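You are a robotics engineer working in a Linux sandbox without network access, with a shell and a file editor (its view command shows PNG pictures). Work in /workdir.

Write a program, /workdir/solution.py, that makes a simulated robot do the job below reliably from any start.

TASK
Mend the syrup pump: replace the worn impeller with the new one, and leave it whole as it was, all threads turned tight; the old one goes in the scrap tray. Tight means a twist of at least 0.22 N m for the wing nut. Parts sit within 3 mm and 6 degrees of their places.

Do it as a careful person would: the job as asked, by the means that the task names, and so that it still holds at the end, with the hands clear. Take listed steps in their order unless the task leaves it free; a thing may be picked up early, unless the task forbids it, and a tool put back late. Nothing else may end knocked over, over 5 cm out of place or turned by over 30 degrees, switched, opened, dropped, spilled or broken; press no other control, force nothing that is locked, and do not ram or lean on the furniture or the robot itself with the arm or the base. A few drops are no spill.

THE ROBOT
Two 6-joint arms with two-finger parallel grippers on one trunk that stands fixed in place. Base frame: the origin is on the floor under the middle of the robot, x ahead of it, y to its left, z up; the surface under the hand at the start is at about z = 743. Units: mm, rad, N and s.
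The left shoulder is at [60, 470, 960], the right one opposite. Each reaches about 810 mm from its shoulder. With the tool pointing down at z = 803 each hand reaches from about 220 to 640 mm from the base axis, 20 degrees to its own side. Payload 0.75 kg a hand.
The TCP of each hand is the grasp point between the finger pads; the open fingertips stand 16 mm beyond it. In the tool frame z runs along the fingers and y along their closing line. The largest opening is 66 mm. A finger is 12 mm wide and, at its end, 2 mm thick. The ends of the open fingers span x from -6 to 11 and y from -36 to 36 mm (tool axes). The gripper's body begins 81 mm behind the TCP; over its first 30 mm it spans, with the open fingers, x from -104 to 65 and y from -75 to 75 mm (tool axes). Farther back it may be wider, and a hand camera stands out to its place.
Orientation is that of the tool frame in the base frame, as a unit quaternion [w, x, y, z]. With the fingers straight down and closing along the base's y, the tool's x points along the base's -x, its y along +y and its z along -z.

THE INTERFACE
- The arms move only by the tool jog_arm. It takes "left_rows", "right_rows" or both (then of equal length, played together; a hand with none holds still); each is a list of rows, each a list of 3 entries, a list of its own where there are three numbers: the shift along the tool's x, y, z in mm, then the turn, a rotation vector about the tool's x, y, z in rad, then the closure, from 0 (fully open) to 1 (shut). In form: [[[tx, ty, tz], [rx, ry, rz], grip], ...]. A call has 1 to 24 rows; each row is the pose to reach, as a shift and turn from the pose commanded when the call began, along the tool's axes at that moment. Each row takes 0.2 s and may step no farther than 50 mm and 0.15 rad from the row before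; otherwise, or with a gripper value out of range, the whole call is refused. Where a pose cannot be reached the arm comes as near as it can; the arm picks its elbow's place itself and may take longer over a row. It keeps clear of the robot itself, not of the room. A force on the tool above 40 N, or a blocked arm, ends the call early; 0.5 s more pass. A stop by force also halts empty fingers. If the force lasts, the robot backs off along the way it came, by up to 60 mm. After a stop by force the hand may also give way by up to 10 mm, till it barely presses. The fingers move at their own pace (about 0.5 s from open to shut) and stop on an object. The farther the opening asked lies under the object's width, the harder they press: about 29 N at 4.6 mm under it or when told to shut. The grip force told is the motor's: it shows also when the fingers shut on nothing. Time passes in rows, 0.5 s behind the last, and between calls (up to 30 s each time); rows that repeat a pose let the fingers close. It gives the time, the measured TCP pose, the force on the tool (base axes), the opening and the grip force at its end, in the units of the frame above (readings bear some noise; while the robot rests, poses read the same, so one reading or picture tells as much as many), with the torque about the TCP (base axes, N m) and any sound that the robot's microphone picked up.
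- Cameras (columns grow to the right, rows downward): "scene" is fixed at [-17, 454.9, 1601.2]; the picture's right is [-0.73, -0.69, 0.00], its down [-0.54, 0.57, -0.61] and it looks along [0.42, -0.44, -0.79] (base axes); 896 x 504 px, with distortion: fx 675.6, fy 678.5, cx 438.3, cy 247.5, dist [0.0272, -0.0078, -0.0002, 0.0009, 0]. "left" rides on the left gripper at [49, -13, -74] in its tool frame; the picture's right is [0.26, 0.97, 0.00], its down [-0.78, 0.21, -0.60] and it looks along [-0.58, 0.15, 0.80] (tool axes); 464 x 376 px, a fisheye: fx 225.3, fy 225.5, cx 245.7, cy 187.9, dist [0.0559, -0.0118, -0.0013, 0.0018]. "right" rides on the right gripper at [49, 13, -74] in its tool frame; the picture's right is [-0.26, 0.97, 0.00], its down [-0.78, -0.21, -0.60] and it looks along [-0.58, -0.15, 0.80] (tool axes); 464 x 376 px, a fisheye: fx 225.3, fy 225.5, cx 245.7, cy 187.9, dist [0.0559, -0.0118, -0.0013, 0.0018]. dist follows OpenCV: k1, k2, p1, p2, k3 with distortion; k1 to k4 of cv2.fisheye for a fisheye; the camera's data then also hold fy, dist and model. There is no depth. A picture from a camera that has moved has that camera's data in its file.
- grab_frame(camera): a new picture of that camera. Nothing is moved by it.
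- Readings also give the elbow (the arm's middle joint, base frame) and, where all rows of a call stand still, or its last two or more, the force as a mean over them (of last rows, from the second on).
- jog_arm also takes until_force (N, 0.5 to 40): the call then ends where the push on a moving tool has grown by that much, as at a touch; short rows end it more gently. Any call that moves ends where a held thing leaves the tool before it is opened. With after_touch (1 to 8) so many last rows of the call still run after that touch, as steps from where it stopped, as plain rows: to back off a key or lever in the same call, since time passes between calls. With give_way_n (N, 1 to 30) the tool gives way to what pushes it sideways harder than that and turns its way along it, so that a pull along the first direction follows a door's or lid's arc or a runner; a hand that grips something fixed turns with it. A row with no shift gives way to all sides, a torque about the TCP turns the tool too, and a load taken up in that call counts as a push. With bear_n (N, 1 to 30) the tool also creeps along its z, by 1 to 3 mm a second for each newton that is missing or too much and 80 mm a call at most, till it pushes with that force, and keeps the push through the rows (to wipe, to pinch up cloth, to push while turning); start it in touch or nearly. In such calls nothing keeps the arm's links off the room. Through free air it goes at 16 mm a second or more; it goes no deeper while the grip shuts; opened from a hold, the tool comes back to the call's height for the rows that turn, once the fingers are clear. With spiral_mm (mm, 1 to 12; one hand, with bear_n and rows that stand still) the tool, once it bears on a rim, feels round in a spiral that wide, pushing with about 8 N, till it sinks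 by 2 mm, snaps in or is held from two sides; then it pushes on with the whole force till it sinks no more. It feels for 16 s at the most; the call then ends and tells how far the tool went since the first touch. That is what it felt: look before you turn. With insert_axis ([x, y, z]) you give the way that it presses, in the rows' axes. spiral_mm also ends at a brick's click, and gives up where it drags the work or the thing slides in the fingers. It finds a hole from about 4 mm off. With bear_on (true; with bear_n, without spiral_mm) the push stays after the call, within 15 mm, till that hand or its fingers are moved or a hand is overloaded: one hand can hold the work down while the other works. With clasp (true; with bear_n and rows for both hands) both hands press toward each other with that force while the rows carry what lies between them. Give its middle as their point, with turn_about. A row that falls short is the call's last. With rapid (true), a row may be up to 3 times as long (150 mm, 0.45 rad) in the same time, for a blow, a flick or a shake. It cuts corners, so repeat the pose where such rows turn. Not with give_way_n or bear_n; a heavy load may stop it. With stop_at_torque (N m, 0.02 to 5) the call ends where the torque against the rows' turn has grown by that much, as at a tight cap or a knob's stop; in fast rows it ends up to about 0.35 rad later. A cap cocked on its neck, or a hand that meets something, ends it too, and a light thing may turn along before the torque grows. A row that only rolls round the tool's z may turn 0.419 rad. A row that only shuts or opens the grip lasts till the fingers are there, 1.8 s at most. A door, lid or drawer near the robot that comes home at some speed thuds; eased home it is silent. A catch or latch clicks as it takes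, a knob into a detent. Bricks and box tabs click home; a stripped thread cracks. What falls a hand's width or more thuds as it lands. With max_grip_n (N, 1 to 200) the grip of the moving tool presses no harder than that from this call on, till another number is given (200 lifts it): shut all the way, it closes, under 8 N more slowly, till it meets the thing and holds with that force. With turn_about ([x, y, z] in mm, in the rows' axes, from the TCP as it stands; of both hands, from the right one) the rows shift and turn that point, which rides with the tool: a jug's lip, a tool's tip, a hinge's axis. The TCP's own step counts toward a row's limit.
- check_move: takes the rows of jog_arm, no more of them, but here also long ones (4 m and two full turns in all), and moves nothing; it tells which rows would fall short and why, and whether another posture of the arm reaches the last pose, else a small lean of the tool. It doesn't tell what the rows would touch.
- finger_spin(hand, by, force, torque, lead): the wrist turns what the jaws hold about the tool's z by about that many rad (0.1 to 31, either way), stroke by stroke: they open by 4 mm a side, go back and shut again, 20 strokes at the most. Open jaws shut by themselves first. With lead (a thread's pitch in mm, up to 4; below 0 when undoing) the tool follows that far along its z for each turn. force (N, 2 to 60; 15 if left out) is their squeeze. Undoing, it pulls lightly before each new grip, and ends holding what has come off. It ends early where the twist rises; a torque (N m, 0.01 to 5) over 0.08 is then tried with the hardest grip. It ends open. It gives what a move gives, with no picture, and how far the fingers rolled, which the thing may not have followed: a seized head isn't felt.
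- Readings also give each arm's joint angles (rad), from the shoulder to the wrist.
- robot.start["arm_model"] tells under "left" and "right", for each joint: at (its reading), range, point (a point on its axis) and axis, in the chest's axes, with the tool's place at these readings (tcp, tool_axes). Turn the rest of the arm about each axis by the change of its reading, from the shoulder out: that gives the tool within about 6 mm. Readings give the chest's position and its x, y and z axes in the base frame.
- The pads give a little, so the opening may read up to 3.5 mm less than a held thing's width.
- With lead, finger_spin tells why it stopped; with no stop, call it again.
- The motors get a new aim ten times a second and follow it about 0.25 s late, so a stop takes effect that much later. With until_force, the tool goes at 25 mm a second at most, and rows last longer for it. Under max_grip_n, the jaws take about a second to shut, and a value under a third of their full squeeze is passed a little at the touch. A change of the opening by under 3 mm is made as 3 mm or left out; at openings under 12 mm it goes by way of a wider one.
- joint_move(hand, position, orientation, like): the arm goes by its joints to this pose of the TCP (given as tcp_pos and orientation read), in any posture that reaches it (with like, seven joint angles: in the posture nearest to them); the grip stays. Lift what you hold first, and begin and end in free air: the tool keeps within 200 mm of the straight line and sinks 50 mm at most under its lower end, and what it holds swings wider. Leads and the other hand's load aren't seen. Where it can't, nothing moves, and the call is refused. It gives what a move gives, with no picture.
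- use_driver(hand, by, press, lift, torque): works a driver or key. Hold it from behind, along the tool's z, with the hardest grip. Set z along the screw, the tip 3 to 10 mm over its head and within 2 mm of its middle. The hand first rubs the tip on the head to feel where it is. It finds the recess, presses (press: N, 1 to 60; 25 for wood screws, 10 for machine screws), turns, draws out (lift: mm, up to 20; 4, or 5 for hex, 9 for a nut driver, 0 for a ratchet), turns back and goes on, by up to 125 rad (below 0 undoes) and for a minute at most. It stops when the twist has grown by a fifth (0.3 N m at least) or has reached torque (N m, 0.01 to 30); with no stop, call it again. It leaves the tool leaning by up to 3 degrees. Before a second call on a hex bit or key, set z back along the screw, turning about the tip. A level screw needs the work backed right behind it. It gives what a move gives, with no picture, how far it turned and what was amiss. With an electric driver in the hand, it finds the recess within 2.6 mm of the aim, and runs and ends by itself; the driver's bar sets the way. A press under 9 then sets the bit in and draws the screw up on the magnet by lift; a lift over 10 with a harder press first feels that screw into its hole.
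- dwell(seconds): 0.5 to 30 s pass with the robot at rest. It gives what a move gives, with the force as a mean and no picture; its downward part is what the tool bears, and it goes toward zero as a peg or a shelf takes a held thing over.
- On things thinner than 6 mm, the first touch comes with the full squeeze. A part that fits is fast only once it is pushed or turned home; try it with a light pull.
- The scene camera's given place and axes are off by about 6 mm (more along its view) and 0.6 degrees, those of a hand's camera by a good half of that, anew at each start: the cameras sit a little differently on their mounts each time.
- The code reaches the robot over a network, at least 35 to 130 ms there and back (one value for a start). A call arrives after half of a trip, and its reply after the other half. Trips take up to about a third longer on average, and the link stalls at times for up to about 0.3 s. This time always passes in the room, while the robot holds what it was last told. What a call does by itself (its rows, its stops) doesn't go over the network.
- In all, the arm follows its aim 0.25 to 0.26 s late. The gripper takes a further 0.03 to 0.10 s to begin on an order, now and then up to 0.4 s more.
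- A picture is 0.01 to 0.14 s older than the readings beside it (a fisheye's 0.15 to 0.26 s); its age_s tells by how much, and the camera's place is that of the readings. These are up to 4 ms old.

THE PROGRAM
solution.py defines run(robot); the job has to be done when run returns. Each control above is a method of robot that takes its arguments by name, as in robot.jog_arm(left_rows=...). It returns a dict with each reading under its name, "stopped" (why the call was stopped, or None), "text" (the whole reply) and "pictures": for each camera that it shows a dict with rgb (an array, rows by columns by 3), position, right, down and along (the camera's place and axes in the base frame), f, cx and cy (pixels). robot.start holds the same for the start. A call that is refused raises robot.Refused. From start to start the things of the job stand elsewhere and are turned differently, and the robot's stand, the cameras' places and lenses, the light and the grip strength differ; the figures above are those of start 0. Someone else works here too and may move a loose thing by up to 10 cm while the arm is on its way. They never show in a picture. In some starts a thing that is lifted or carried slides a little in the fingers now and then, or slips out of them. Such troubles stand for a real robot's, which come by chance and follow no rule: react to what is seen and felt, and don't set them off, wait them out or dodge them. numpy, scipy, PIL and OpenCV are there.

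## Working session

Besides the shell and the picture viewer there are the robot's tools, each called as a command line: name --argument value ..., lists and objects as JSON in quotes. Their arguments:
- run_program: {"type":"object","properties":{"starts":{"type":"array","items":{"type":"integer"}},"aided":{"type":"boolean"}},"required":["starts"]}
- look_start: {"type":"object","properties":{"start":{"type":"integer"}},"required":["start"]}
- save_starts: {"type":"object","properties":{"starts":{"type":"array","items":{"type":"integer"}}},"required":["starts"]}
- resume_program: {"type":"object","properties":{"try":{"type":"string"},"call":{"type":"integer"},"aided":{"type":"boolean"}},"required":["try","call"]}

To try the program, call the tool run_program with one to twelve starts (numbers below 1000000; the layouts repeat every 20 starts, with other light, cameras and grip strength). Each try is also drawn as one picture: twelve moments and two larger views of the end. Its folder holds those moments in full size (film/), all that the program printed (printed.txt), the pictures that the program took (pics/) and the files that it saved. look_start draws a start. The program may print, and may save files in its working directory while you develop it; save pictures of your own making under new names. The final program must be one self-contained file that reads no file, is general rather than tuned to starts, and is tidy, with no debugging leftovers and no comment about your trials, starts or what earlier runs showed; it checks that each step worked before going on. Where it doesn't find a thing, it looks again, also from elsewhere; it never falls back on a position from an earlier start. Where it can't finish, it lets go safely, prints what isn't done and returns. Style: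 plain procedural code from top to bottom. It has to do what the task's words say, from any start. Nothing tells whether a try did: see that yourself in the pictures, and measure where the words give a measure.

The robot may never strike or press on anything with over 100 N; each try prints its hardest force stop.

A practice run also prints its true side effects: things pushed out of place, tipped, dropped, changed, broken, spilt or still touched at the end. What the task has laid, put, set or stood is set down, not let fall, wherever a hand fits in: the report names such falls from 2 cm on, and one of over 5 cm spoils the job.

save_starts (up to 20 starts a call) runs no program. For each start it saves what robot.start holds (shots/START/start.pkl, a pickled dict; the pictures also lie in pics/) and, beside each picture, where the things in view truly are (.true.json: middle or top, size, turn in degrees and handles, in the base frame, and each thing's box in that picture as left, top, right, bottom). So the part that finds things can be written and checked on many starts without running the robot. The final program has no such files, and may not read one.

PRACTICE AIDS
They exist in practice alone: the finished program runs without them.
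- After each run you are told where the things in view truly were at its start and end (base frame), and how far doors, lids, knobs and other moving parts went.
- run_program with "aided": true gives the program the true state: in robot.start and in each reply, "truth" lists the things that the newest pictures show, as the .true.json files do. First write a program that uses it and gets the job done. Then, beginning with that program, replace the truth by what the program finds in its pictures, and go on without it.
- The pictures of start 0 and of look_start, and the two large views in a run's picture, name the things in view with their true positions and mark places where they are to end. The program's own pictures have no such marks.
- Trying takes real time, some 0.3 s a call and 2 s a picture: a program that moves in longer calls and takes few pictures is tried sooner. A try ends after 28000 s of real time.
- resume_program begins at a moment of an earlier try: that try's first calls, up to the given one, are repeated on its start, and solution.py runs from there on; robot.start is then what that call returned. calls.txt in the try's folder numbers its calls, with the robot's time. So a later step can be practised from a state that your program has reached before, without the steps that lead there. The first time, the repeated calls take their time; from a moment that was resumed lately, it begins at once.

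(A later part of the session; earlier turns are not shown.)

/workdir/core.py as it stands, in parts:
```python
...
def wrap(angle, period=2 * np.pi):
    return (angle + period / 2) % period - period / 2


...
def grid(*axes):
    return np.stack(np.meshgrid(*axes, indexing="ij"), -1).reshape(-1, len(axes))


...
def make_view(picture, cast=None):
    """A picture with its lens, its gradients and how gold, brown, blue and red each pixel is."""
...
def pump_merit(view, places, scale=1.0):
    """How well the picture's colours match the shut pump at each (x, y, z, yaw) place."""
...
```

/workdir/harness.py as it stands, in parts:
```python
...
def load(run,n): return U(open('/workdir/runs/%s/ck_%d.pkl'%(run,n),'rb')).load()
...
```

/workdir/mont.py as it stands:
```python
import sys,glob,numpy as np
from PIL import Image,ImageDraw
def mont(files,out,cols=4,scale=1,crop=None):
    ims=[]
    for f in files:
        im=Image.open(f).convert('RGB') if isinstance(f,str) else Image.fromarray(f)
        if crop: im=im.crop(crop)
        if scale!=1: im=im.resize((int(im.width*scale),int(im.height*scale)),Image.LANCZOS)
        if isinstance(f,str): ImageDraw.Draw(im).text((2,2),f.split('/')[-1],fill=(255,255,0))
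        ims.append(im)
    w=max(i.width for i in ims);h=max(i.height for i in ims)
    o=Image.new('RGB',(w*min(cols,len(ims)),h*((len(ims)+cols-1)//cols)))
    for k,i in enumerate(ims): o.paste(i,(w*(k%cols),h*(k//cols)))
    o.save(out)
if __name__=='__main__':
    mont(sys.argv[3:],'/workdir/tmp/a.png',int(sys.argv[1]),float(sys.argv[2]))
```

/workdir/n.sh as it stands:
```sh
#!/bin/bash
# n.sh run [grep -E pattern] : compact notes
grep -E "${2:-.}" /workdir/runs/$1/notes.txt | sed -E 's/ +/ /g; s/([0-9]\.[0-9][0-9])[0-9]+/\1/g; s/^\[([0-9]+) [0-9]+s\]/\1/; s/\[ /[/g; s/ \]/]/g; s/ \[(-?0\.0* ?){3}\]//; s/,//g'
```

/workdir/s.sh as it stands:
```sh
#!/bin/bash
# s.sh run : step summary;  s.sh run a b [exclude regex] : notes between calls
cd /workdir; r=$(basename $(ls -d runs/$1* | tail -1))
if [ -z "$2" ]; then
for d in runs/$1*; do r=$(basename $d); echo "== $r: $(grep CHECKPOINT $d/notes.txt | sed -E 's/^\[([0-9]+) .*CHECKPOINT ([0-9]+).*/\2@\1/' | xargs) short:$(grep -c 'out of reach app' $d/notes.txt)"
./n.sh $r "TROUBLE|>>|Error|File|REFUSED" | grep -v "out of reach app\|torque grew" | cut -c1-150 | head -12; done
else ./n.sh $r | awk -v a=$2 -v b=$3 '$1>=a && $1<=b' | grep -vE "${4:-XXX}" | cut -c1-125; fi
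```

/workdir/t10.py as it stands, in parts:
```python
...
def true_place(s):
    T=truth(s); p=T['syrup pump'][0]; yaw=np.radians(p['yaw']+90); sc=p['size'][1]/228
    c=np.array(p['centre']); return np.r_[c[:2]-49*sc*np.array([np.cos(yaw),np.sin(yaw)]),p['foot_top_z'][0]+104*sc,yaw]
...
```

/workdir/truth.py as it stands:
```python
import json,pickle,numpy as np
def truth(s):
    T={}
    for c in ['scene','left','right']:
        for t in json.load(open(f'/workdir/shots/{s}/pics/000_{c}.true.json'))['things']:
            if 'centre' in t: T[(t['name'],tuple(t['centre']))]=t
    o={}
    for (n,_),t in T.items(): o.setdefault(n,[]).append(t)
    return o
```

run_program --starts '[76,77,80,83,81,161,108,1,10,102,104,17]' --aided true

```text
start 76: the program ran to its end; ended at 1178 s after 707 calls; force stops 0; side effects: none; picture: runs/038_start76/film.png
truly, at the start (base frame, mm): syrup pump middle [357.0, -81.0, 792.0], turned -88.0 degrees; new impeller middle [310.0, -363.0, 765.0], turned 54.0 degrees; pump cover middle [322.0, -82.0, 848.0], turned -88.0 degrees; wing nut middle [369.0, -80.0, 852.0], turned 161.0 degrees; wing nut middle [276.0, -31.0, 851.0], turned -88.0 degrees; wing nut middle [280.0, -136.0, 851.0], turned -88.0 degrees; scrap tray top [352.0, 133.0, 740.0], turned -113.0 degrees; scrap tray middle [352.0, 133.0, 749.0], turned -113.0 degrees; spares board middle [284.0, -331.0, 739.0], turned -89.0 degrees; pump leaflet middle [659.0, -201.0, 874.0], turned -81.0 degrees; drip insert middle [274.0, 410.0, 748.0], turned -85.0 degrees
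truly, at the end (base frame, mm): syrup pump middle [357.0, -81.0, 792.0], turned -88.0 degrees; pump cover middle [322.0, -83.0, 848.0], turned -88.0 degrees; wing nut middle [369.0, -81.0, 851.0], turned -8.0 degrees; wing nut middle [276.0, -32.0, 851.0], turned 6.0 degrees; worn impeller middle [356.0, 132.0, 762.0], turned -71.0 degrees; scrap tray top [353.0, 132.0, 740.0], turned -113.0 degrees; drip insert middle [274.0, 410.0, 748.0], turned -85.0 degrees; spares board middle [285.0, -331.0, 739.0], turned -89.0 degrees

start 77: the program ran to its end; ended at 1573 s after 949 calls; force stops 0; side effects: none; picture: runs/038_start77/film.png
truly, at the start (base frame, mm): syrup pump middle [410.0, 72.0, 784.0], turned -109.0 degrees; new impeller middle [432.0, -194.0, 758.0], turned 113.0 degrees; pump cover middle [378.0, 83.0, 838.0], turned -109.0 degrees; wing nut middle [420.0, 69.0, 841.0], turned -109.0 degrees; wing nut middle [354.0, 144.0, 841.0], turned -1.0 degrees; wing nut middle [322.0, 49.0, 842.0], turned -174.0 degrees; scrap tray top [450.0, 300.0, 734.0], turned -72.0 degrees; scrap tray middle [450.0, 300.0, 742.0], turned -72.0 degrees; drip insert middle [294.0, 517.0, 743.0], turned -76.0 degrees; deli cup middle [700.0, 325.0, 767.0], turned 6.0 degrees
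truly, at the end (base frame, mm): syrup pump middle [408.0, 73.0, 784.0], turned -109.0 degrees; pump cover middle [377.0, 84.0, 838.0], turned -109.0 degrees; wing nut middle [419.0, 69.0, 841.0], turned 113.0 degrees; wing nut middle [354.0, 145.0, 841.0], turned -63.0 degrees; wing nut middle [320.0, 51.0, 841.0], turned -48.0 degrees; worn impeller middle [457.0, 302.0, 755.0], turned -80.0 degrees; scrap tray top [451.0, 300.0, 734.0], turned -72.0 degrees; drip insert middle [294.0, 517.0, 743.0], turned -76.0 degrees; scrap tray middle [451.0, 300.0, 742.0], turned -72.0 degrees; spares board middle [445.0, -304.0, 734.0], turned -77.0 degrees

start 80: the program ran to its end; ended at 1400 s after 859 calls; force stops 3, the hardest at 51 N; side effects: none; picture: runs/038_start80/film.png
truly, at the start (base frame, mm): syrup pump middle [386.0, 30.0, 802.0], turned -135.0 degrees; new impeller middle [403.0, -369.0, 774.0], turned 15.0 degrees; pump cover middle [360.0, 56.0, 861.0], turned -135.0 degrees; wing nut middle [395.0, 22.0, 864.0], turned 71.0 degrees; wing nut middle [366.0, 127.0, 865.0], turned -155.0 degrees; wing nut middle [289.0, 50.0, 864.0], turned -135.0 degrees; scrap tray top [399.0, 278.0, 747.0], turned -95.0 degrees; scrap tray middle [399.0, 278.0, 755.0], turned -95.0 degrees; drip insert middle [267.0, 508.0, 755.0], turned -80.0 degrees; deli cup middle [657.0, 287.0, 781.0], turned 2.0 degrees; spares board middle [365.0, -323.0, 747.0], turned -79.0 degrees
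truly, at the end (base frame, mm): syrup pump middle [386.0, 30.0, 802.0], turned -135.0 degrees; pump cover middle [360.0, 56.0, 861.0], turned -135.0 degrees; wing nut middle [395.0, 22.0, 864.0], turned -89.0 degrees; wing nut middle [366.0, 127.0, 864.0], turned 109.0 degrees; wing nut middle [289.0, 50.0, 864.0], turned -91.0 degrees; worn impeller middle [405.0, 279.0, 770.0], turned -109.0 degrees; scrap tray top [400.0, 278.0, 747.0], turned -95.0 degrees; drip insert middle [267.0, 508.0, 755.0], turned -80.0 degrees; spares board middle [365.0, -323.0, 747.0], turned -79.0 degrees; scrap tray middle [400.0, 278.0, 755.0], turned -95.0 degrees

start 83: the program ran to its end; ended at 1247 s after 788 calls; force stops 0; side effects: none; picture: runs/038_start83/film.png
truly, at the start (base frame, mm): syrup pump middle [326.0, -62.0, 804.0], turned -115.0 degrees; new impeller middle [358.0, -368.0, 777.0], turned -112.0 degrees; pump cover middle [293.0, -46.0, 861.0], turned -115.0 degrees; wing nut middle [337.0, -67.0, 865.0], turned -130.0 degrees; wing nut middle [276.0, 21.0, 865.0], turned -140.0 degrees; wing nut middle [230.0, -75.0, 866.0], turned -117.0 degrees; scrap tray top [495.0, 141.0, 750.0], turned -70.0 degrees; scrap tray middle [495.0, 141.0, 760.0], turned -70.0 degrees; spares board middle [360.0, -353.0, 751.0], turned -98.0 degrees
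truly, at the end (base frame, mm): syrup pump middle [326.0, -62.0, 804.0], turned -116.0 degrees; pump cover middle [294.0, -47.0, 861.0], turned -116.0 degrees; wing nut middle [336.0, -67.0, 864.0], turned -51.0 degrees; wing nut middle [276.0, 21.0, 864.0], turned 113.0 degrees; wing nut middle [230.0, -75.0, 864.0], turned -59.0 degrees; worn impeller middle [504.0, 146.0, 773.0], turned -85.0 degrees; scrap tray top [498.0, 140.0, 750.0], turned -69.0 degrees; spares board middle [360.0, -353.0, 751.0], turned -98.0 degrees

start 81: the program ran to its end; ended at 26 s after 11 calls; force stops 0; side effects: none; picture: runs/038_start81/film.png
truly, at the start (base frame, mm): syrup pump middle [300.0, -205.0, 794.0], turned -98.0 degrees; new impeller middle [380.0, -456.0, 770.0], turned 33.0 degrees; pump cover middle [267.0, -201.0, 847.0], turned -98.0 degrees; wing nut middle [311.0, -207.0, 851.0], turned -125.0 degrees; wing nut middle [233.0, -147.0, 850.0], turned -98.0 degrees; wing nut middle [220.0, -244.0, 851.0], turned 121.0 degrees; scrap tray top [393.0, 133.0, 745.0], turned -118.0 degrees; spares board middle [347.0, -439.0, 745.0], turned -97.0 degrees; scrap tray middle [393.0, 133.0, 754.0], turned -118.0 degrees; pump leaflet middle [681.0, -236.0, 880.0], turned -92.0 degrees
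truly, at the end (base frame, mm): syrup pump middle [300.0, -205.0, 794.0], turned -98.0 degrees; new impeller middle [380.0, -456.0, 770.0], turned 33.0 degrees; pump cover middle [267.0, -201.0, 847.0], turned -98.0 degrees; wing nut middle [311.0, -207.0, 851.0], turned -125.0 degrees; wing nut middle [233.0, -147.0, 850.0], turned -98.0 degrees; wing nut middle [220.0, -244.0, 851.0], turned 121.0 degrees; scrap tray top [393.0, 133.0, 745.0], turned -118.0 degrees; drip insert middle [284.0, 371.0, 754.0], turned -84.0 degrees; spares board middle [347.0, -439.0, 745.0], turned -97.0 degrees; pump leaflet middle [681.0, -236.0, 880.0], turned -92.0 degrees
margin 2.34 [0.9 0.9 0.9 1.  0.9 1.5] [-10.     5.     0.02] [0.5 0.6 0.5 0.7 0.5 1.1]

start 161: the program ran to its end; ended at 26 s after 11 calls; force stops 0; side effects: none; picture: runs/038_start161/film.png
truly, at the start (base frame, mm): syrup pump middle [300.0, -205.0, 794.0], turned -98.0 degrees; new impeller middle [380.0, -456.0, 770.0], turned 33.0 degrees; pump cover middle [267.0, -201.0, 847.0], turned -98.0 degrees; wing nut middle [311.0, -207.0, 851.0], turned -125.0 degrees; wing nut middle [233.0, -147.0, 850.0], turned -98.0 degrees; wing nut middle [220.0, -244.0, 851.0], turned 121.0 degrees; scrap tray top [393.0, 133.0, 745.0], turned -118.0 degrees; scrap tray middle [393.0, 133.0, 754.0], turned -118.0 degrees; spares board middle [347.0, -439.0, 745.0], turned -97.0 degrees; pump leaflet middle [681.0, -236.0, 880.0], turned -92.0 degrees
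truly, at the end (base frame, mm): syrup pump middle [300.0, -205.0, 794.0], turned -98.0 degrees; new impeller middle [380.0, -456.0, 770.0], turned 33.0 degrees; pump cover middle [267.0, -201.0, 847.0], turned -98.0 degrees; wing nut middle [311.0, -207.0, 851.0], turned -125.0 degrees; wing nut middle [233.0, -147.0, 850.0], turned -98.0 degrees; wing nut middle [220.0, -244.0, 851.0], turned 121.0 degrees; scrap tray top [393.0, 133.0, 745.0], turned -118.0 degrees; drip insert middle [284.0, 371.0, 754.0], turned -84.0 degrees; spares board middle [347.0, -439.0, 745.0], turned -97.0 degrees; pump leaflet middle [681.0, -236.0, 880.0], turned -92.0 degrees
margin 2.17 [0.7 1.3 0.7 1.  0.7 1.5] [-10.    13.     0.02] [0.4 0.9 0.4 0.6 0.4 1. ]

start 108: the program ran to its end; ended at 24 s after 10 calls; force stops 0; side effects: none; picture: runs/038_start108/film.png
truly, at the start (base frame, mm): syrup pump middle [425.0, -175.0, 791.0], turned -79.0 degrees; new impeller middle [440.0, -535.0, 765.0], turned -31.0 degrees; pump cover middle [390.0, -182.0, 849.0], turned -79.0 degrees; wing nut middle [437.0, -172.0, 854.0], turned -177.0 degrees; wing nut middle [335.0, -138.0, 854.0], turned -173.0 degrees; wing nut middle [356.0, -243.0, 853.0], turned -139.0 degrees; scrap tray top [497.0, 105.0, 737.0], turned -106.0 degrees; scrap tray middle [497.0, 105.0, 745.0], turned -106.0 degrees; spares board middle [439.0, -502.0, 738.0], turned -90.0 degrees; drip insert middle [361.0, 325.0, 746.0], turned -83.0 degrees
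truly, at the end (base frame, mm): syrup pump middle [425.0, -175.0, 791.0], turned -79.0 degrees; new impeller middle [440.0, -535.0, 765.0], turned -31.0 degrees; pump cover middle [390.0, -182.0, 849.0], turned -79.0 degrees; wing nut middle [437.0, -172.0, 854.0], turned -177.0 degrees; wing nut middle [335.0, -138.0, 854.0], turned -173.0 degrees; wing nut middle [356.0, -243.0, 853.0], turned -139.0 degrees; scrap tray top [497.0, 105.0, 737.0], turned -106.0 degrees; drip insert middle [361.0, 325.0, 746.0], turned -83.0 degrees; spares board middle [439.0, -502.0, 738.0], turned -90.0 degrees
margin 1.17 [ 1.9  0.   1.9 -0.2  1.9 -0. ] [21.   15.   -0.05] [ 1.6 -0.1  1.6 -0.3  1.6 -0. ]

start 1: the program ran to its end; ended at 26 s after 11 calls; force stops 0; side effects: none; picture: runs/038_start1/film.png
truly, at the start (base frame, mm): syrup pump middle [300.0, -205.0, 794.0], turned -98.0 degrees; new impeller middle [380.0, -456.0, 770.0], turned 33.0 degrees; pump cover middle [267.0, -201.0, 847.0], turned -98.0 degrees; wing nut middle [311.0, -207.0, 851.0], turned -125.0 degrees; wing nut middle [233.0, -147.0, 850.0], turned -98.0 degrees; wing nut middle [220.0, -244.0, 851.0], turned 121.0 degrees; scrap tray top [393.0, 133.0, 745.0], turned -118.0 degrees; scrap tray middle [393.0, 133.0, 754.0], turned -118.0 degrees; spares board middle [347.0, -439.0, 745.0], turned -97.0 degrees; pump leaflet middle [681.0, -236.0, 880.0], turned -92.0 degrees
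truly, at the end (base frame, mm): syrup pump middle [300.0, -205.0, 794.0], turned -98.0 degrees; new impeller middle [380.0, -456.0, 770.0], turned 33.0 degrees; pump cover middle [267.0, -201.0, 847.0], turned -98.0 degrees; wing nut middle [311.0, -207.0, 851.0], turned -125.0 degrees; wing nut middle [233.0, -147.0, 850.0], turned -98.0 degrees; wing nut middle [220.0, -244.0, 851.0], turned 121.0 degrees; scrap tray top [393.0, 133.0, 745.0], turned -118.0 degrees; drip insert middle [284.0, 371.0, 754.0], turned -84.0 degrees; spares board middle [347.0, -439.0, 745.0], turned -97.0 degrees; pump leaflet middle [681.0, -236.0, 880.0], turned -92.0 degrees
margin 2.63 [0.4 1.3 0.4 1.2 0.4 1.8] [-10.    13.     0.02] [0.5 0.4 0.5 0.4 0.5 0.5]

start 10: the program ran to its end; ended at 24 s after 11 calls; force stops 0; side effects: none; picture: runs/038_start10/film.png
truly, at the start (base frame, mm): syrup pump middle [401.0, -183.0, 791.0], turned -74.0 degrees; new impeller middle [449.0, -413.0, 762.0], turned -61.0 degrees; pump cover middle [365.0, -193.0, 851.0], turned -74.0 degrees; wing nut middle [413.0, -179.0, 856.0], turned -84.0 degrees; wing nut middle [305.0, -152.0, 853.0], turned -74.0 degrees; wing nut middle [336.0, -259.0, 853.0], turned -74.0 degrees; scrap tray top [482.0, 102.0, 735.0], turned -110.0 degrees; scrap tray middle [482.0, 102.0, 743.0], turned -110.0 degrees
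truly, at the end (base frame, mm): syrup pump middle [401.0, -183.0, 791.0], turned -74.0 degrees; new impeller middle [449.0, -413.0, 762.0], turned -61.0 degrees; pump cover middle [365.0, -193.0, 851.0], turned -74.0 degrees; wing nut middle [413.0, -179.0, 856.0], turned -84.0 degrees; wing nut middle [305.0, -152.0, 853.0], turned -74.0 degrees; wing nut middle [336.0, -259.0, 853.0], turned -74.0 degrees; scrap tray top [482.0, 102.0, 735.0], turned -110.0 degrees; drip insert middle [332.0, 368.0, 743.0], turned -81.0 degrees; spares board middle [413.0, -475.0, 735.0], turned -99.0 degrees
margin 1.69 [0.5 0.8 0.2 1.7 1.6 1.2] [-3. -5.  0.] [0.3 0.4 0.1 1.  1.  1.4]

start 102: the program ran to its end; ended at 24 s after 10 calls; force stops 0; side effects: none; picture: runs/038_start102/film.png
truly, at the start (base frame, mm): syrup pump middle [384.0, -166.0, 797.0], turned -124.0 degrees; new impeller middle [469.0, -484.0, 771.0], turned -36.0 degrees; pump cover middle [355.0, -146.0, 853.0], turned -124.0 degrees; wing nut middle [393.0, -172.0, 857.0], turned 84.0 degrees; wing nut middle [349.0, -80.0, 857.0], turned -17.0 degrees; wing nut middle [291.0, -164.0, 857.0], turned 95.0 degrees; scrap tray top [419.0, 96.0, 746.0], turned -93.0 degrees; scrap tray middle [419.0, 96.0, 755.0], turned -93.0 degrees; drip insert middle [359.0, 321.0, 754.0], turned -88.0 degrees; pump leaflet middle [698.0, -299.0, 873.0], turned -99.0 degrees; spares board middle [364.0, -517.0, 746.0], turned -103.0 degrees
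truly, at the end (base frame, mm): syrup pump middle [384.0, -166.0, 797.0], turned -124.0 degrees; new impeller middle [469.0, -484.0, 771.0], turned -36.0 degrees; pump cover middle [355.0, -146.0, 853.0], turned -124.0 degrees; wing nut middle [393.0, -172.0, 857.0], turned 84.0 degrees; wing nut middle [349.0, -80.0, 857.0], turned -17.0 degrees; wing nut middle [291.0, -164.0, 857.0], turned 95.0 degrees; scrap tray top [419.0, 96.0, 746.0], turned -93.0 degrees; drip insert middle [359.0, 321.0, 754.0], turned -88.0 degrees; spares board middle [364.0, -517.0, 746.0], turned -103.0 degrees
margin 1.46 [0.7 0.3 0.4 1.6 1.3 1.1] [-12.     9.     0.05] [0.2 0.2 0.4 1.3 1.3 0.6]

start 104: the program ran to its end; ended at 21 s after 10 calls; force stops 0; side effects: none; picture: runs/038_start104/film.png
truly, at the start (base frame, mm): syrup pump middle [381.0, -40.0, 798.0], turned -55.0 degrees; new impeller middle [415.0, -428.0, 772.0], turned 173.0 degrees; pump cover middle [353.0, -59.0, 852.0], turned -55.0 degrees; wing nut middle [390.0, -34.0, 855.0], turned -55.0 degrees; wing nut middle [289.0, -42.0, 855.0], turned -55.0 degrees; wing nut middle [347.0, -125.0, 855.0], turned -55.0 degrees; scrap tray top [453.0, 285.0, 747.0], turned -116.0 degrees; scrap tray middle [453.0, 285.0, 755.0], turned -116.0 degrees; spares board middle [431.0, -395.0, 747.0], turned -87.0 degrees; drip insert middle [335.0, 469.0, 755.0], turned -80.0 degrees
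truly, at the end (base frame, mm): syrup pump middle [381.0, -40.0, 798.0], turned -55.0 degrees; new impeller middle [415.0, -428.0, 772.0], turned 173.0 degrees; pump cover middle [353.0, -59.0, 852.0], turned -55.0 degrees; wing nut middle [390.0, -34.0, 855.0], turned -55.0 degrees; wing nut middle [289.0, -42.0, 855.0], turned -55.0 degrees; wing nut middle [347.0, -125.0, 855.0], turned -55.0 degrees; scrap tray top [453.0, 285.0, 747.0], turned -116.0 degrees; drip insert middle [335.0, 469.0, 755.0], turned -80.0 degrees; spares board middle [431.0, -395.0, 747.0], turned -87.0 degrees; scrap tray middle [453.0, 285.0, 755.0], turned -116.0 degrees
margin 1.88 [0.5 1.3 0.7 1.2 0.7 1.5] [ 6.    9.   -0.05] [0.1 0.9 0.2 1.1 0.3 1.4]

start 17: the program ran to its end; ended at 20 s after 10 calls; force stops 0; side effects: none; picture: runs/038_start17/film.png
truly, at the start (base frame, mm): syrup pump middle [410.0, 72.0, 784.0], turned -109.0 degrees; new impeller middle [432.0, -194.0, 758.0], turned 113.0 degrees; pump cover middle [378.0, 83.0, 838.0], turned -109.0 degrees; wing nut middle [420.0, 69.0, 841.0], turned -109.0 degrees; wing nut middle [354.0, 144.0, 841.0], turned -1.0 degrees; wing nut middle [322.0, 49.0, 842.0], turned -174.0 degrees; scrap tray top [450.0, 300.0, 734.0], turned -72.0 degrees; scrap tray middle [450.0, 300.0, 742.0], turned -72.0 degrees; spares board middle [445.0, -304.0, 734.0], turned -77.0 degrees; drip insert middle [294.0, 517.0, 743.0], turned -76.0 degrees; pump leaflet middle [758.0, 7.0, 867.0], turned -73.0 degrees
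truly, at the end (base frame, mm): syrup pump middle [410.0, 72.0, 784.0], turned -109.0 degrees; new impeller middle [432.0, -194.0, 758.0], turned 113.0 degrees; pump cover middle [378.0, 83.0, 838.0], turned -109.0 degrees; wing nut middle [420.0, 69.0, 841.0], turned -109.0 degrees; wing nut middle [354.0, 144.0, 841.0], turned -1.0 degrees; wing nut middle [322.0, 49.0, 842.0], turned -174.0 degrees; scrap tray top [450.0, 300.0, 734.0], turned -72.0 degrees; drip insert middle [294.0, 517.0, 743.0], turned -76.0 degrees; spares board middle [445.0, -304.0, 734.0], turned -77.0 degrees; scrap tray middle [450.0, 300.0, 742.0], turned -72.0 degrees
margin 1.33 [1.4 1.4 1.4 0.3 1.4 0.5] [-9.   -1.    0.07] [1.2 1.  1.2 0.2 1.2 0.2]
```

```bash
cd /workdir && for s in 76 77 80 83; do ./s.sh 038_start$s | cut -c1-200; done; python - <<'E'
import glob,cv2
from mont import mont
fs=sorted(glob.glob('/workdir/runs/038_start108/pics/*right.png'))[1:]
ims=[cv2.imread(f)[...,::-1] for f in fs]
fs=sorted(glob.glob('/workdir/runs/036_start76/pics/*.png'))[-27:-18]
for f in fs:
    im=cv2.imread(f)[...,::-1].copy(); cv2.putText(im,f[-13:],(5,365),0,.6,(255,255,0),2); ims.append(im)
mont(ims,'/workdir/tmp/b.png',3)
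E
sed -n 300,352p runs/036_start76/calls.txt | awk '{printf "%s:%s%s ", $1,$2,substr($4,1,1)}'
```

```text
== 038_start76: 0@0 1@19 2@39 3@49 4@109 5@184 6@253 7@290 8@293 9@298 10@344 11@380 12@401 13@443 14@538 15@617 16@704 99@706 short:0
== 038_start77: 0@0 1@19 2@40 3@69 4@174 5@270 6@350 7@388 8@391 9@395 10@444 11@479 12@507 13@549 14@674 15@826 16@944 99@948 short:0
731 TROUBLE put_on_nut a wing nut doesn't show on its stud
== 038_start80: 0@0 1@19 2@40 3@57 4@142 5@232 6@329 7@361 8@363 9@367 10@407 11@463 12@485 13@537 14@655 15@744 16@856 99@858 short:0
352 >> jog_arm {'stopped': 'stopped in row 5 (left hand): the held thing left the tool; the commanded pose is now the measured one' 'stopped in row 5 
352 TROUBLE take_off_cover stopped in row 5 (left hand): the held thing left the tool; the commanded pose is now the measured one
498 >> jog_arm {'stopped': 'stopped in row 5 (left hand): the arm was blocked; the commanded pose is now the measured one' 'stopped in row 5 (left han
498 TROUBLE put_on_cover stopped in row 5 (left hand): the arm was blocked; the commanded pose is now the measured one
501 >> jog_arm {'stopped': 'stopped in row 5 (left hand): the force on the tool passed its limit at 51 N (the readings are from after the stop); the c
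501 TROUBLE put_on_cover stopped in row 5 (left hand): the force on the tool passed its limit at 51 N (the readings are from after the stop); the comm
504 >> jog_arm {'stopped': 'stopped in row 5 (left hand): the force on the tool passed its limit at 48 N (the readings are from after the stop); the c
504 TROUBLE put_on_cover stopped in row 5 (left hand): the force on the tool passed its limit at 48 N (the readings are from after the stop); the comm
507 >> jog_arm {'stopped': 'stopped in row 4 (left hand): the force on the tool passed its limit at 51 N (the readings are from after the stop); the c
507 TROUBLE put_on_cover stopped in row 4 (left hand): the force on the tool passed its limit at 51 N (the readings are from after the stop); the comm
== 038_start83: 0@0 1@19 2@39 3@49 4@126 5@219 6@286 7@329 8@332 9@338 10@378 11@416 12@438 13@478 14@576 15@683 16@783 99@787 short:0
300:492.8j 301:493.8j 302:495.6j 303:501.1j 304:503.1j 305:503.2g 306:504.8j 307:506.1j 308:507.1j 309:508.1j 310:509.1j 311:510.1j 312:511.1j 313:512.1j 314:513.1j 315:514.1j 316:515.1j 317:516.1j 318:517.9j 319:523.4j 320:525.7j 321:525.9g 322:531.7j 323:536.3j 324:536.4g 325:539.0j 326:539.0g 327:541.6j 328:541.7g 329:544.3j 330:544.4g 331:549.2j 332:549.3g 333:551.5j 334:551.6g 335:553.1j 336:554.1j 337:555.1j 338:556.1j 339:557.1j 340:558.1j 341:559.1j 342:560.1j 343:561.1j 344:562.1j 345:563.1j 346:565.5j 347:566.5j 348:568.9j 349:569.9j 350:570.9j 351:573.3j 352:574.3j 
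```

View /workdir/tmp/b.png

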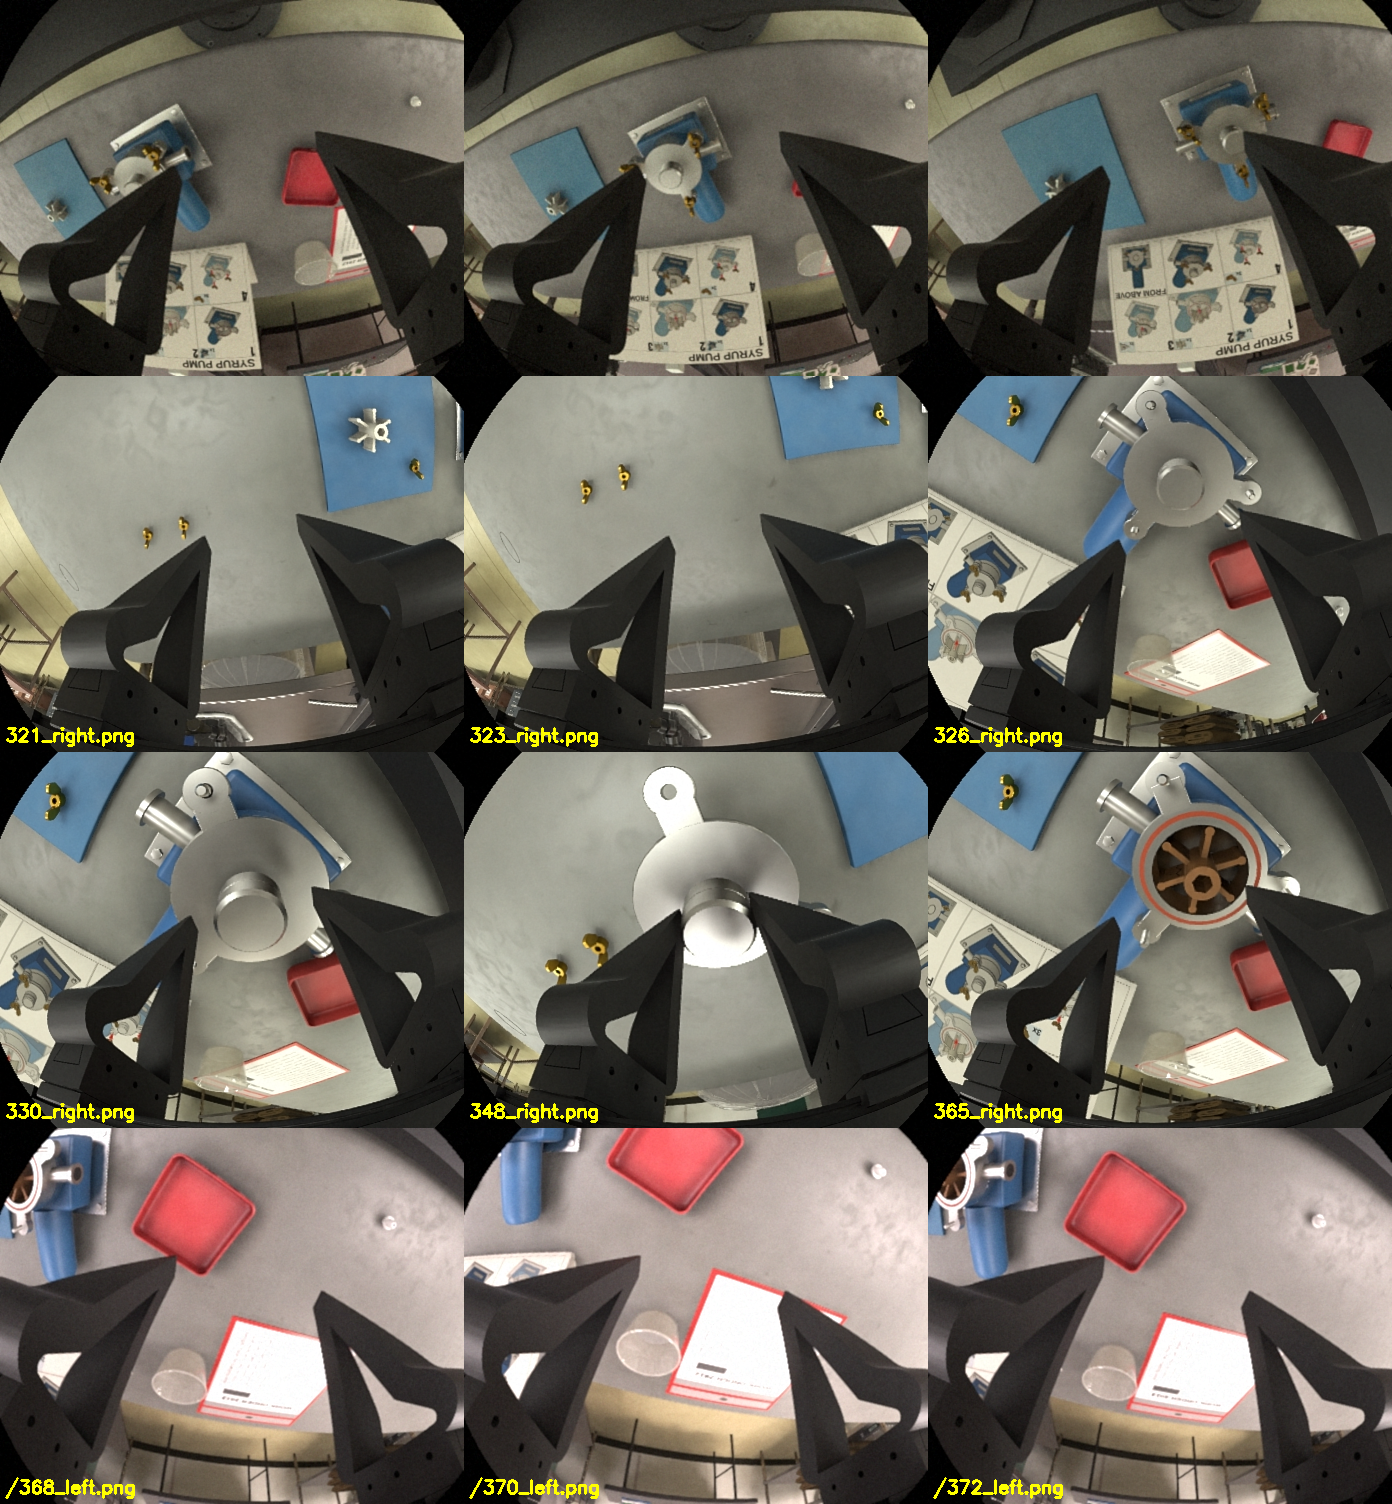

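```bash
cd /workdir && ./s.sh 038_start76 302 330 "tray|leans"; echo; ./s.sh 038_start80 345 362 "slide"; echo;  ./s.sh 038_start80 485 520 "slide|>>"
```

```text
304 anchor 0.75 [-0. 1. 0. 3. 0. -6.]
305 settle 1 [-0.1 0.4 -0.2 0.1 -0.1 0.9]
306 anchor 0.73 [1. 1. -0. -0. 1. -6.]
307 settle 1 [0.5 0.3 0.1 -0.3 0.4 1.3]
308 shut worn impeller 19.50 28.60
309 slide 0.00 0 [0. 0.1 -31.1] [9.1 -18.0 1.5]
310 slide 2.60 0 [-0.1 0.1 -31.1] [7.4 -19.3 -2.2]
311 slide 5.10 0 [0. 0. -31.1] [2.1 -5.5 -5.7]
312 slide 7.60 0 [-0.1 0. -31.1] [-1.8 3.7 -10.6]
313 slide 10.10 0 [-0.1 0. -31.1] [1.8 -5.0 -11.6]
314 slide 12.60 0 [-0.2 0.1 -31.1] [4.3 -7.2 -15.6]
315 slide 12.00 1 [0. -0.2 -30.4] [2.7 -8.6 -6.3]
316 slide 14.00 1 [0.1 -0.2 -30.4] [-3.5 8.9 -9.5]
317 slide 16.50 1 [0. -0.3 -30.4] [-4.0 11.5 -14.0]
318 slide 17.50 2 [0.2 -0.8 -26.7] [2.0 -7.4 -9.5]
319 slide 17.40 2 [0.1 -0.7 -26.7] [-1.2 3.3 -17.6]
320 slide 14.80 3 [0.4 -0.7 -23.6] [-5.1 12.9 -5.8]
321 slide 15.10 3 [0.4 -0.7 -22.1] [-3.9 7.6 -16.9]
322 slide 13.20 3 [0.3 -0.8 -19.5] [4.7 -9.9 -1.3]
323 slide 13.90 3 [0.2 -0.7 -19.5] [2.9 -3.8 -11.8]
324 slide 16.40 3 [0.2 -0.7 -19.5] [6.6 -16.6 -12.6]
325 slide 18.80 3 [0.2 -0.7 -19.5] [4.2 -10.0 -14.3]
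326 slide 19.50 4 [0.7 -2.1 -15.3] [-0.7 4.9 -10.5]
327 slide 19.00 4 [0.2 -1.4 -13.8] [8.4 -17.1 -19.6]
328 slide 14.40 4 [0. -7.6 17.] [-5.9 14.8 -1.4]

352 >> jog_arm {'stopped': 'stopped in row 5 (left hand): the held thing left the tool; the commanded pose is now the measure
352 TROUBLE take_off_cover stopped in row 5 (left hand): the held thing left the tool; the commanded pose is now the measured
357 on pump cover 0.24 [-9.73 8.82 4.97 -0.00 0.00 1.93]
361 find cover [474.67 102.20 746.27] 0.12 0.60 []
361 CHECKPOINT 7 find the worn impeller

485 anchor 0.73 [1. 2. -1. -1. -1. 0.]
485 seat new impeller 0.68 [-0.41 0.23 1.14 -0.00 -0.00 0.00]
485 CHECKPOINT 12 put the cover on
487 see cover 0.69 0.69 [-0.46 -0.89 -1.22 0.00 0.01 0.00] 0.12
489 settle 2 [-0. -1.6 1.2 0.5 0.5 0.1]
490 see cover 0.64 0.64 [-0.53 -0.17 0.43 0.00 0.00 -0.] 0.12
495 settle 5 [-0.8 0.4 -0.1 -1.1 -0.7 -0.2]
496 shut cover 35.00 31.70
498 TROUBLE put_on_cover stopped in row 5 (left hand): the arm was blocked; the commanded pose is now the measured one
501 TROUBLE put_on_cover stopped in row 5 (left hand): the force on the tool passed its limit at 51 N (the readings are from 
504 TROUBLE put_on_cover stopped in row 5 (left hand): the force on the tool passed its limit at 48 N (the readings are from 
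507 TROUBLE put_on_cover stopped in row 4 (left hand): the force on the tool passed its limit at 51 N (the readings are from 
511 anchor 0.61 [-1. 1. -1. 1. 1. -2.]
511 held 0.61 [0.95 -0.63 2.31 -0.02 -0.01 0.11]
513 settle 2 [0.6 0.3 0.7 1.1 -0.1 -0.4]
514 anchor 0.66 [-1. 1. -1. -0. 0. -1.]
514 held 0.60 [1.04 -0.24 -1.02 0.00 -0.00 -0.00]
515 settle 1 [0.2 0.2 -0.2 -0.2 -0.2 0.9]
```

```bash
cd /workdir; python - <<'E'
import glob,re,numpy as np
for f in sorted(glob.glob('/workdir/runs/03[0458]*/notes.txt')):
    L=open(f).read().split('\n'); lean=''
    for i,l in enumerate(L):
        if '] leans' in l: lean=re.findall(r'\(([\d.inf]+)\)',l); lean=[x[:4] for x in lean]
        if 'shut worn' in l:
            rows=[]
            for m in L[i+1:]:
                if '] slide' not in m: break
                rows.append([float(x) for x in re.findall(r'-?\d+\.?\d*',m.split('slide')[1].replace('float64',''))])
            if rows:
                r=np.array(rows); print(f[14:25],lean,len(r),'Fz',r[:,7].min(),'Fxy',np.hypot(r[:,5],r[:,6]).max().round(),'jump',np.diff(r[:,4]).max().round(),'end',r[-1,2:5])
E
./s.sh 038_start77 722 740 "slide|slow"
```

```text
030_start22 ['0.48', '0.46'] 18 Fz -18.2 Fxy 11.0 jump 21.0 end [6.6 8.7 9. ]
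030_start29 ['0.46', '0.5'] 37 Fz -24.1 Fxy 16.0 jump 25.0 end [ 5.5  5.4 14.6]
030_start31 ['0.52', '0.58'] 23 Fz -22.9 Fxy 15.0 jump 15.0 end [3.2 4.4 6.5]
030_start32 ['0.54', '0.38'] 12 Fz -15.1 Fxy 13.0 jump 11.0 end [2.7 2.5 1.8]
030_start35 ['0.38', '0.46'] 17 Fz -17.0 Fxy 12.0 jump 10.0 end [2.8 5.3 5.3]
030_start40 ['0.0'] 40 Fz -23.0 Fxy 15.0 jump 31.0 end [ 5.4 -6.8 24.1]
030_start46 ['0.58'] 12 Fz -15.6 Fxy 12.0 jump 7.0 end [1.  1.5 1.7]
030_start48 [] 21 Fz -22.2 Fxy 12.0 jump 7.0 end [1.3 1.8 1.7]
030_start50 [] 21 Fz -19.2 Fxy 10.0 jump 11.0 end [3.4 2.4 6. ]
030_start53 ['0.44'] 16 Fz -18.1 Fxy 9.0 jump 7.0 end [2.7 3.6 4.6]
030_start57 ['0.0'] 21 Fz -18.5 Fxy 15.0 jump 30.0 end [ 3.7 -5.8 15.6]
034_start60 ['0.0'] 21 Fz -18.6 Fxy 13.0 jump 8.0 end [-0.  -0.1  5.5]
034_start61 ['0.56', '0.56'] 15 Fz -18.8 Fxy 10.0 jump 8.0 end [-0.2  0.6  5.2]
034_start62 ['0.46', '0.44'] 12 Fz -14.3 Fxy 5.0 jump 11.0 end [3.5 4.2 5.5]
034_start63 ['0.1'] 13 Fz -14.9 Fxy 21.0 jump 32.0 end [ 1.7 -4.4 16.7]
034_start64 ['0.26'] 22 Fz -19.7 Fxy 19.0 jump 30.0 end [ 2.9 -6.6 12. ]
034_start65 ['0.62', '0.64'] 18 Fz -19.6 Fxy 11.0 jump 10.0 end [3.1 4.6 5.4]
034_start66 ['0.58'] 12 Fz -14.8 Fxy 11.0 jump 7.0 end [2.  2.3 0.8]
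034_start67 ['0.5'] 15 Fz -18.8 Fxy 17.0 jump 9.0 end [2.9 5.1 4.9]
034_start68 [] 19 Fz -21.0 Fxy 12.0 jump 9.0 end [-1.1 -0.4  1.1]
034_start69 ['0.46', '0.5'] 13 Fz -13.7 Fxy 10.0 jump 12.0 end [3.2 4.7 7.5]
034_start70 [] 23 Fz -21.3 Fxy 9.0 jump 9.0 end [2.1 2.5 2. ]
034_start71 ['0.5', '0.58'] 42 Fz -26.6 Fxy 16.0 jump 36.0 end [10.1 10.1 26.9]
035_start61 ['0.56', '0.56'] 13 Fz -15.8 Fxy 6.0 jump 6.0 end [1.3 2.  1.3]
035_start62 ['0.46', '0.44'] 20 Fz -18.6 Fxy 16.0 jump 8.0 end [-1.3  0.2  0.9]
035_start63 ['0.1'] 12 Fz -15.3 Fxy 17.0 jump 9.0 end [ 0.3 -0.3  5.5]
035_start64 ['0.26'] 27 Fz -20.9 Fxy 27.0 jump 38.0 end [ 5.8 -6.7 27.5]
035_start65 ['0.62', '0.64'] 23 Fz -23.6 Fxy 13.0 jump 9.0 end [1.2 2.8 0.1]
035_start66 ['0.58'] 13 Fz -15.8 Fxy 8.0 jump 7.0 end [1.4 2.1 2. ]
035_start68 [] 19 Fz -18.0 Fxy 9.0 jump 14.0 end [2.4 2.7 5.1]
035_start69 ['0.46', '0.5'] 12 Fz -17.2 Fxy 13.0 jump 10.0 end [2.2 3.3 3. ]
038_start76 ['0.26', '0.44'] 20 Fz -19.6 Fxy 21.0 jump 31.0 end [ 0.  -7.6 17. ]
038_start77 ['0.0'] 23 Fz -18.7 Fxy 13.0 jump 12.0 end [ 1.8 -2.3  1.3]
038_start80 ['0.0'] 11 Fz -14.5 Fxy 12.0 jump 14.0 end [ 1.1 -1.2  6.2]
038_start83 ['0.1'] 13 Fz -16.3 Fxy 16.0 jump 9.0 end [-0.  -0.3  5.8]
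731 anchor 0.47 [-3. -3. -2. -1. 8. -5.]
731 nut 0.98 0.18 [0.14 -0.10 7.10 0. 0. 0.53]
731 TROUBLE put_on_nut a wing nut doesn't show on its stud
736 anchor 0.50 [2. 1. 2. -6. -6. 3.]
736 nut 1.00 0.67 [0.49 -0.14 4.98 -0.00 0. 0.39]
739 settle 2 [-0.4 1.4 -1.4 0.2 0.5 -1.]
740 anchor 0.57 [1. 1. 2. -6. -5. -2.]
740 nut 1.00 0.59 [0.49 0.03 6.03 0.00 0.00 0.39]
```

```bash
cd /workdir && cat dbg.py | head -50; python - <<'E'
import glob,json
from core import *
from PIL import Image
import t10
np.set_printoptions(precision=2,suppress=True)
places = grid(np.arange(180, 600, 8), np.arange(-450, 450, 8), [845], np.arange(0, 6.28, 0.14))
for s in (108,17):
  t=t10.true_place(s)
  for f in sorted(glob.glob('/workdir/runs/038_start%d/pics/*right.png'%s)):
    p=json.load(open(f[:-3]+'json')); p['rgb']=np.array(Image.open(f).convert('RGB'))
    m=pump_merit(make_view(p),places); d=places[m.argmax()]-t; d[3]=wrap(d[3]); print(s,f[-13:],m.max().round(2),d)
E
```

```text
import os; os.environ['OMP_NUM_THREADS']='1'; os.environ['OPENBLAS_NUM_THREADS']='1'
import pickle,time,glob,sys
from core import *
from mont import mont
from truth import truth
np.set_printoptions(precision=2,suppress=True,linewidth=200)
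def draw(view,bodies,k=3,box=None,gamma=1,others=()):
    im=cv2.resize((255*(view.rgb/255)**gamma).astype(np.uint8),None,fx=k,fy=k,interpolation=cv2.INTER_CUBIC)
    for i,(shape,pose) in enumerate(bodies):
        e=outline(view,shape,pose,[b for j,b in enumerate(bodies) if j!=i]+list(others))
        if not len(e): continue
        uv=project(view,apply(inv(view.camera)@pose,e[:,:3])); n,q,ok=nearest_edges(view,e,pose,2)
        for u,o,qq in zip(uv,ok,q): cv2.circle(im,tuple((((u+.5)*k-.5)*16).astype(int)),14,(0,255,0) if o and norm(u-qq)<.7 else (255,0,0),-1,cv2.LINE_AA,4)
    if box is not None:
        box=[max(0,int(b)) for b in box]; im=im[box[1]*k:box[3]*k,box[0]*k:box[2]*k]
    return im
def world(st):
    t=truth(st); s=(t['syrup pump'][0]['size'][0]+t['syrup pump'][0]['size'][1])/(160+227); c=np.mean([n['centre'] for n in t['wing nut']],0)
    return shift(c[0],c[1],t['syrup pump'][0]['foot_top_z'][0]+104*s)@turn(z=np.radians(t['syrup pump'][0]['yaw']+90)),s
import core
def loadov(f):
    d=pickle.load(open(f,'rb')); C=d['camera']; L=d['lens']
    v=make_view(dict(rgb=cv2.imdecode(d['png'],1),position=C[:3,3],right=C[:3,0],down=C[:3,1],along=C[:3,2],model='fisheye' if d['fisheye'] else 'radial',dist=L[3::-1] if d['fisheye'] else [L[2],L[1],0,0,L[0]],f=d['focal'][0],fy=d['focal'][1],cx=d['centre'][0],cy=d['centre'][1]),d['cast'])
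    v.blockers=[(getattr(core,n),p) for n,p in d['blockers']]; v.bodies=[(getattr(core,n),p) for n,p in d['bodies']]; v.names=[n for n,p in d['bodies']]
    for k in ('tool','width','read','joints','truth'): setattr(v,k,d.get(k))
    return v
def ov(run,calls=None,k=2,box=(90,0,400,230),cols=3,raw=False,gamma=1):
    fs=sorted(glob.glob(f'/workdir/runs/{run}/ov/*.pkl')); ims=[]
    for f in fs:
        if calls is None or int(os.path.basename(f)[:4]) in calls:
            v=loadov(f); im=draw(v,[] if raw else v.bodies,k,box,gamma).copy(); cv2.putText(im,os.path.basename(f)[:-4],(3,14),0,.5,(255,255,0),1); ims.append(im)
    mont(ims,'/workdir/tmp/a.png',cols)
def rectify(v,pose,xr,yr,k=12,gamma=.7,gs=5):
    X,Y=np.meshgrid(np.arange(xr[0],xr[1],1/k),np.arange(yr[1],yr[0],-1/k)); P=np.stack([X,Y,0*X],-1)
    im=(255*(cv2.remap(v.rgb,project(v,apply(inv(v.camera)@pose,P)).astype(np.float32),None,cv2.INTER_CUBIC).clip(0,255)/255)**gamma).astype(np.uint8)
    for x in range(int(np.ceil(xr[0]/gs))*gs,int(xr[1])+1,gs):
        for y in range(int(np.ceil(yr[0]/gs))*gs,int(yr[1])+1,gs): cv2.circle(im,(int((x-xr[0])*k),int((yr[1]-y)*k)),2 if x and y else 3,(0,255,255) if x and y else (255,0,255),-1)
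    return im
def at(run,c,i=0): return loadov(sorted(glob.glob('/workdir/runs/%s/ov/%04d*'%(run,c)))[i])
108 000_right.png 1.93 [  4.58 -25.36   4.81  -0.05]
108 005_right.png 0.82 [ 12.58 -17.36   4.81  -0.05]
108 008_right.png 1.51 [  4.58 -17.36   4.81  -0.05]
108 012_right.png 1.81 [  4.58 -17.36   4.81  -0.05]
17 000_right.png 1.22 [-1.5  -1.32 15.11 -0.07]
17 005_right.png 1.43 [-1.5  -1.32 15.11  0.07]
17 008_right.png 0.46 [-113.5   -49.32   15.11    0.33]
17 011_right.png 0.73 [ -9.5  -17.32  15.11   0.07]
```

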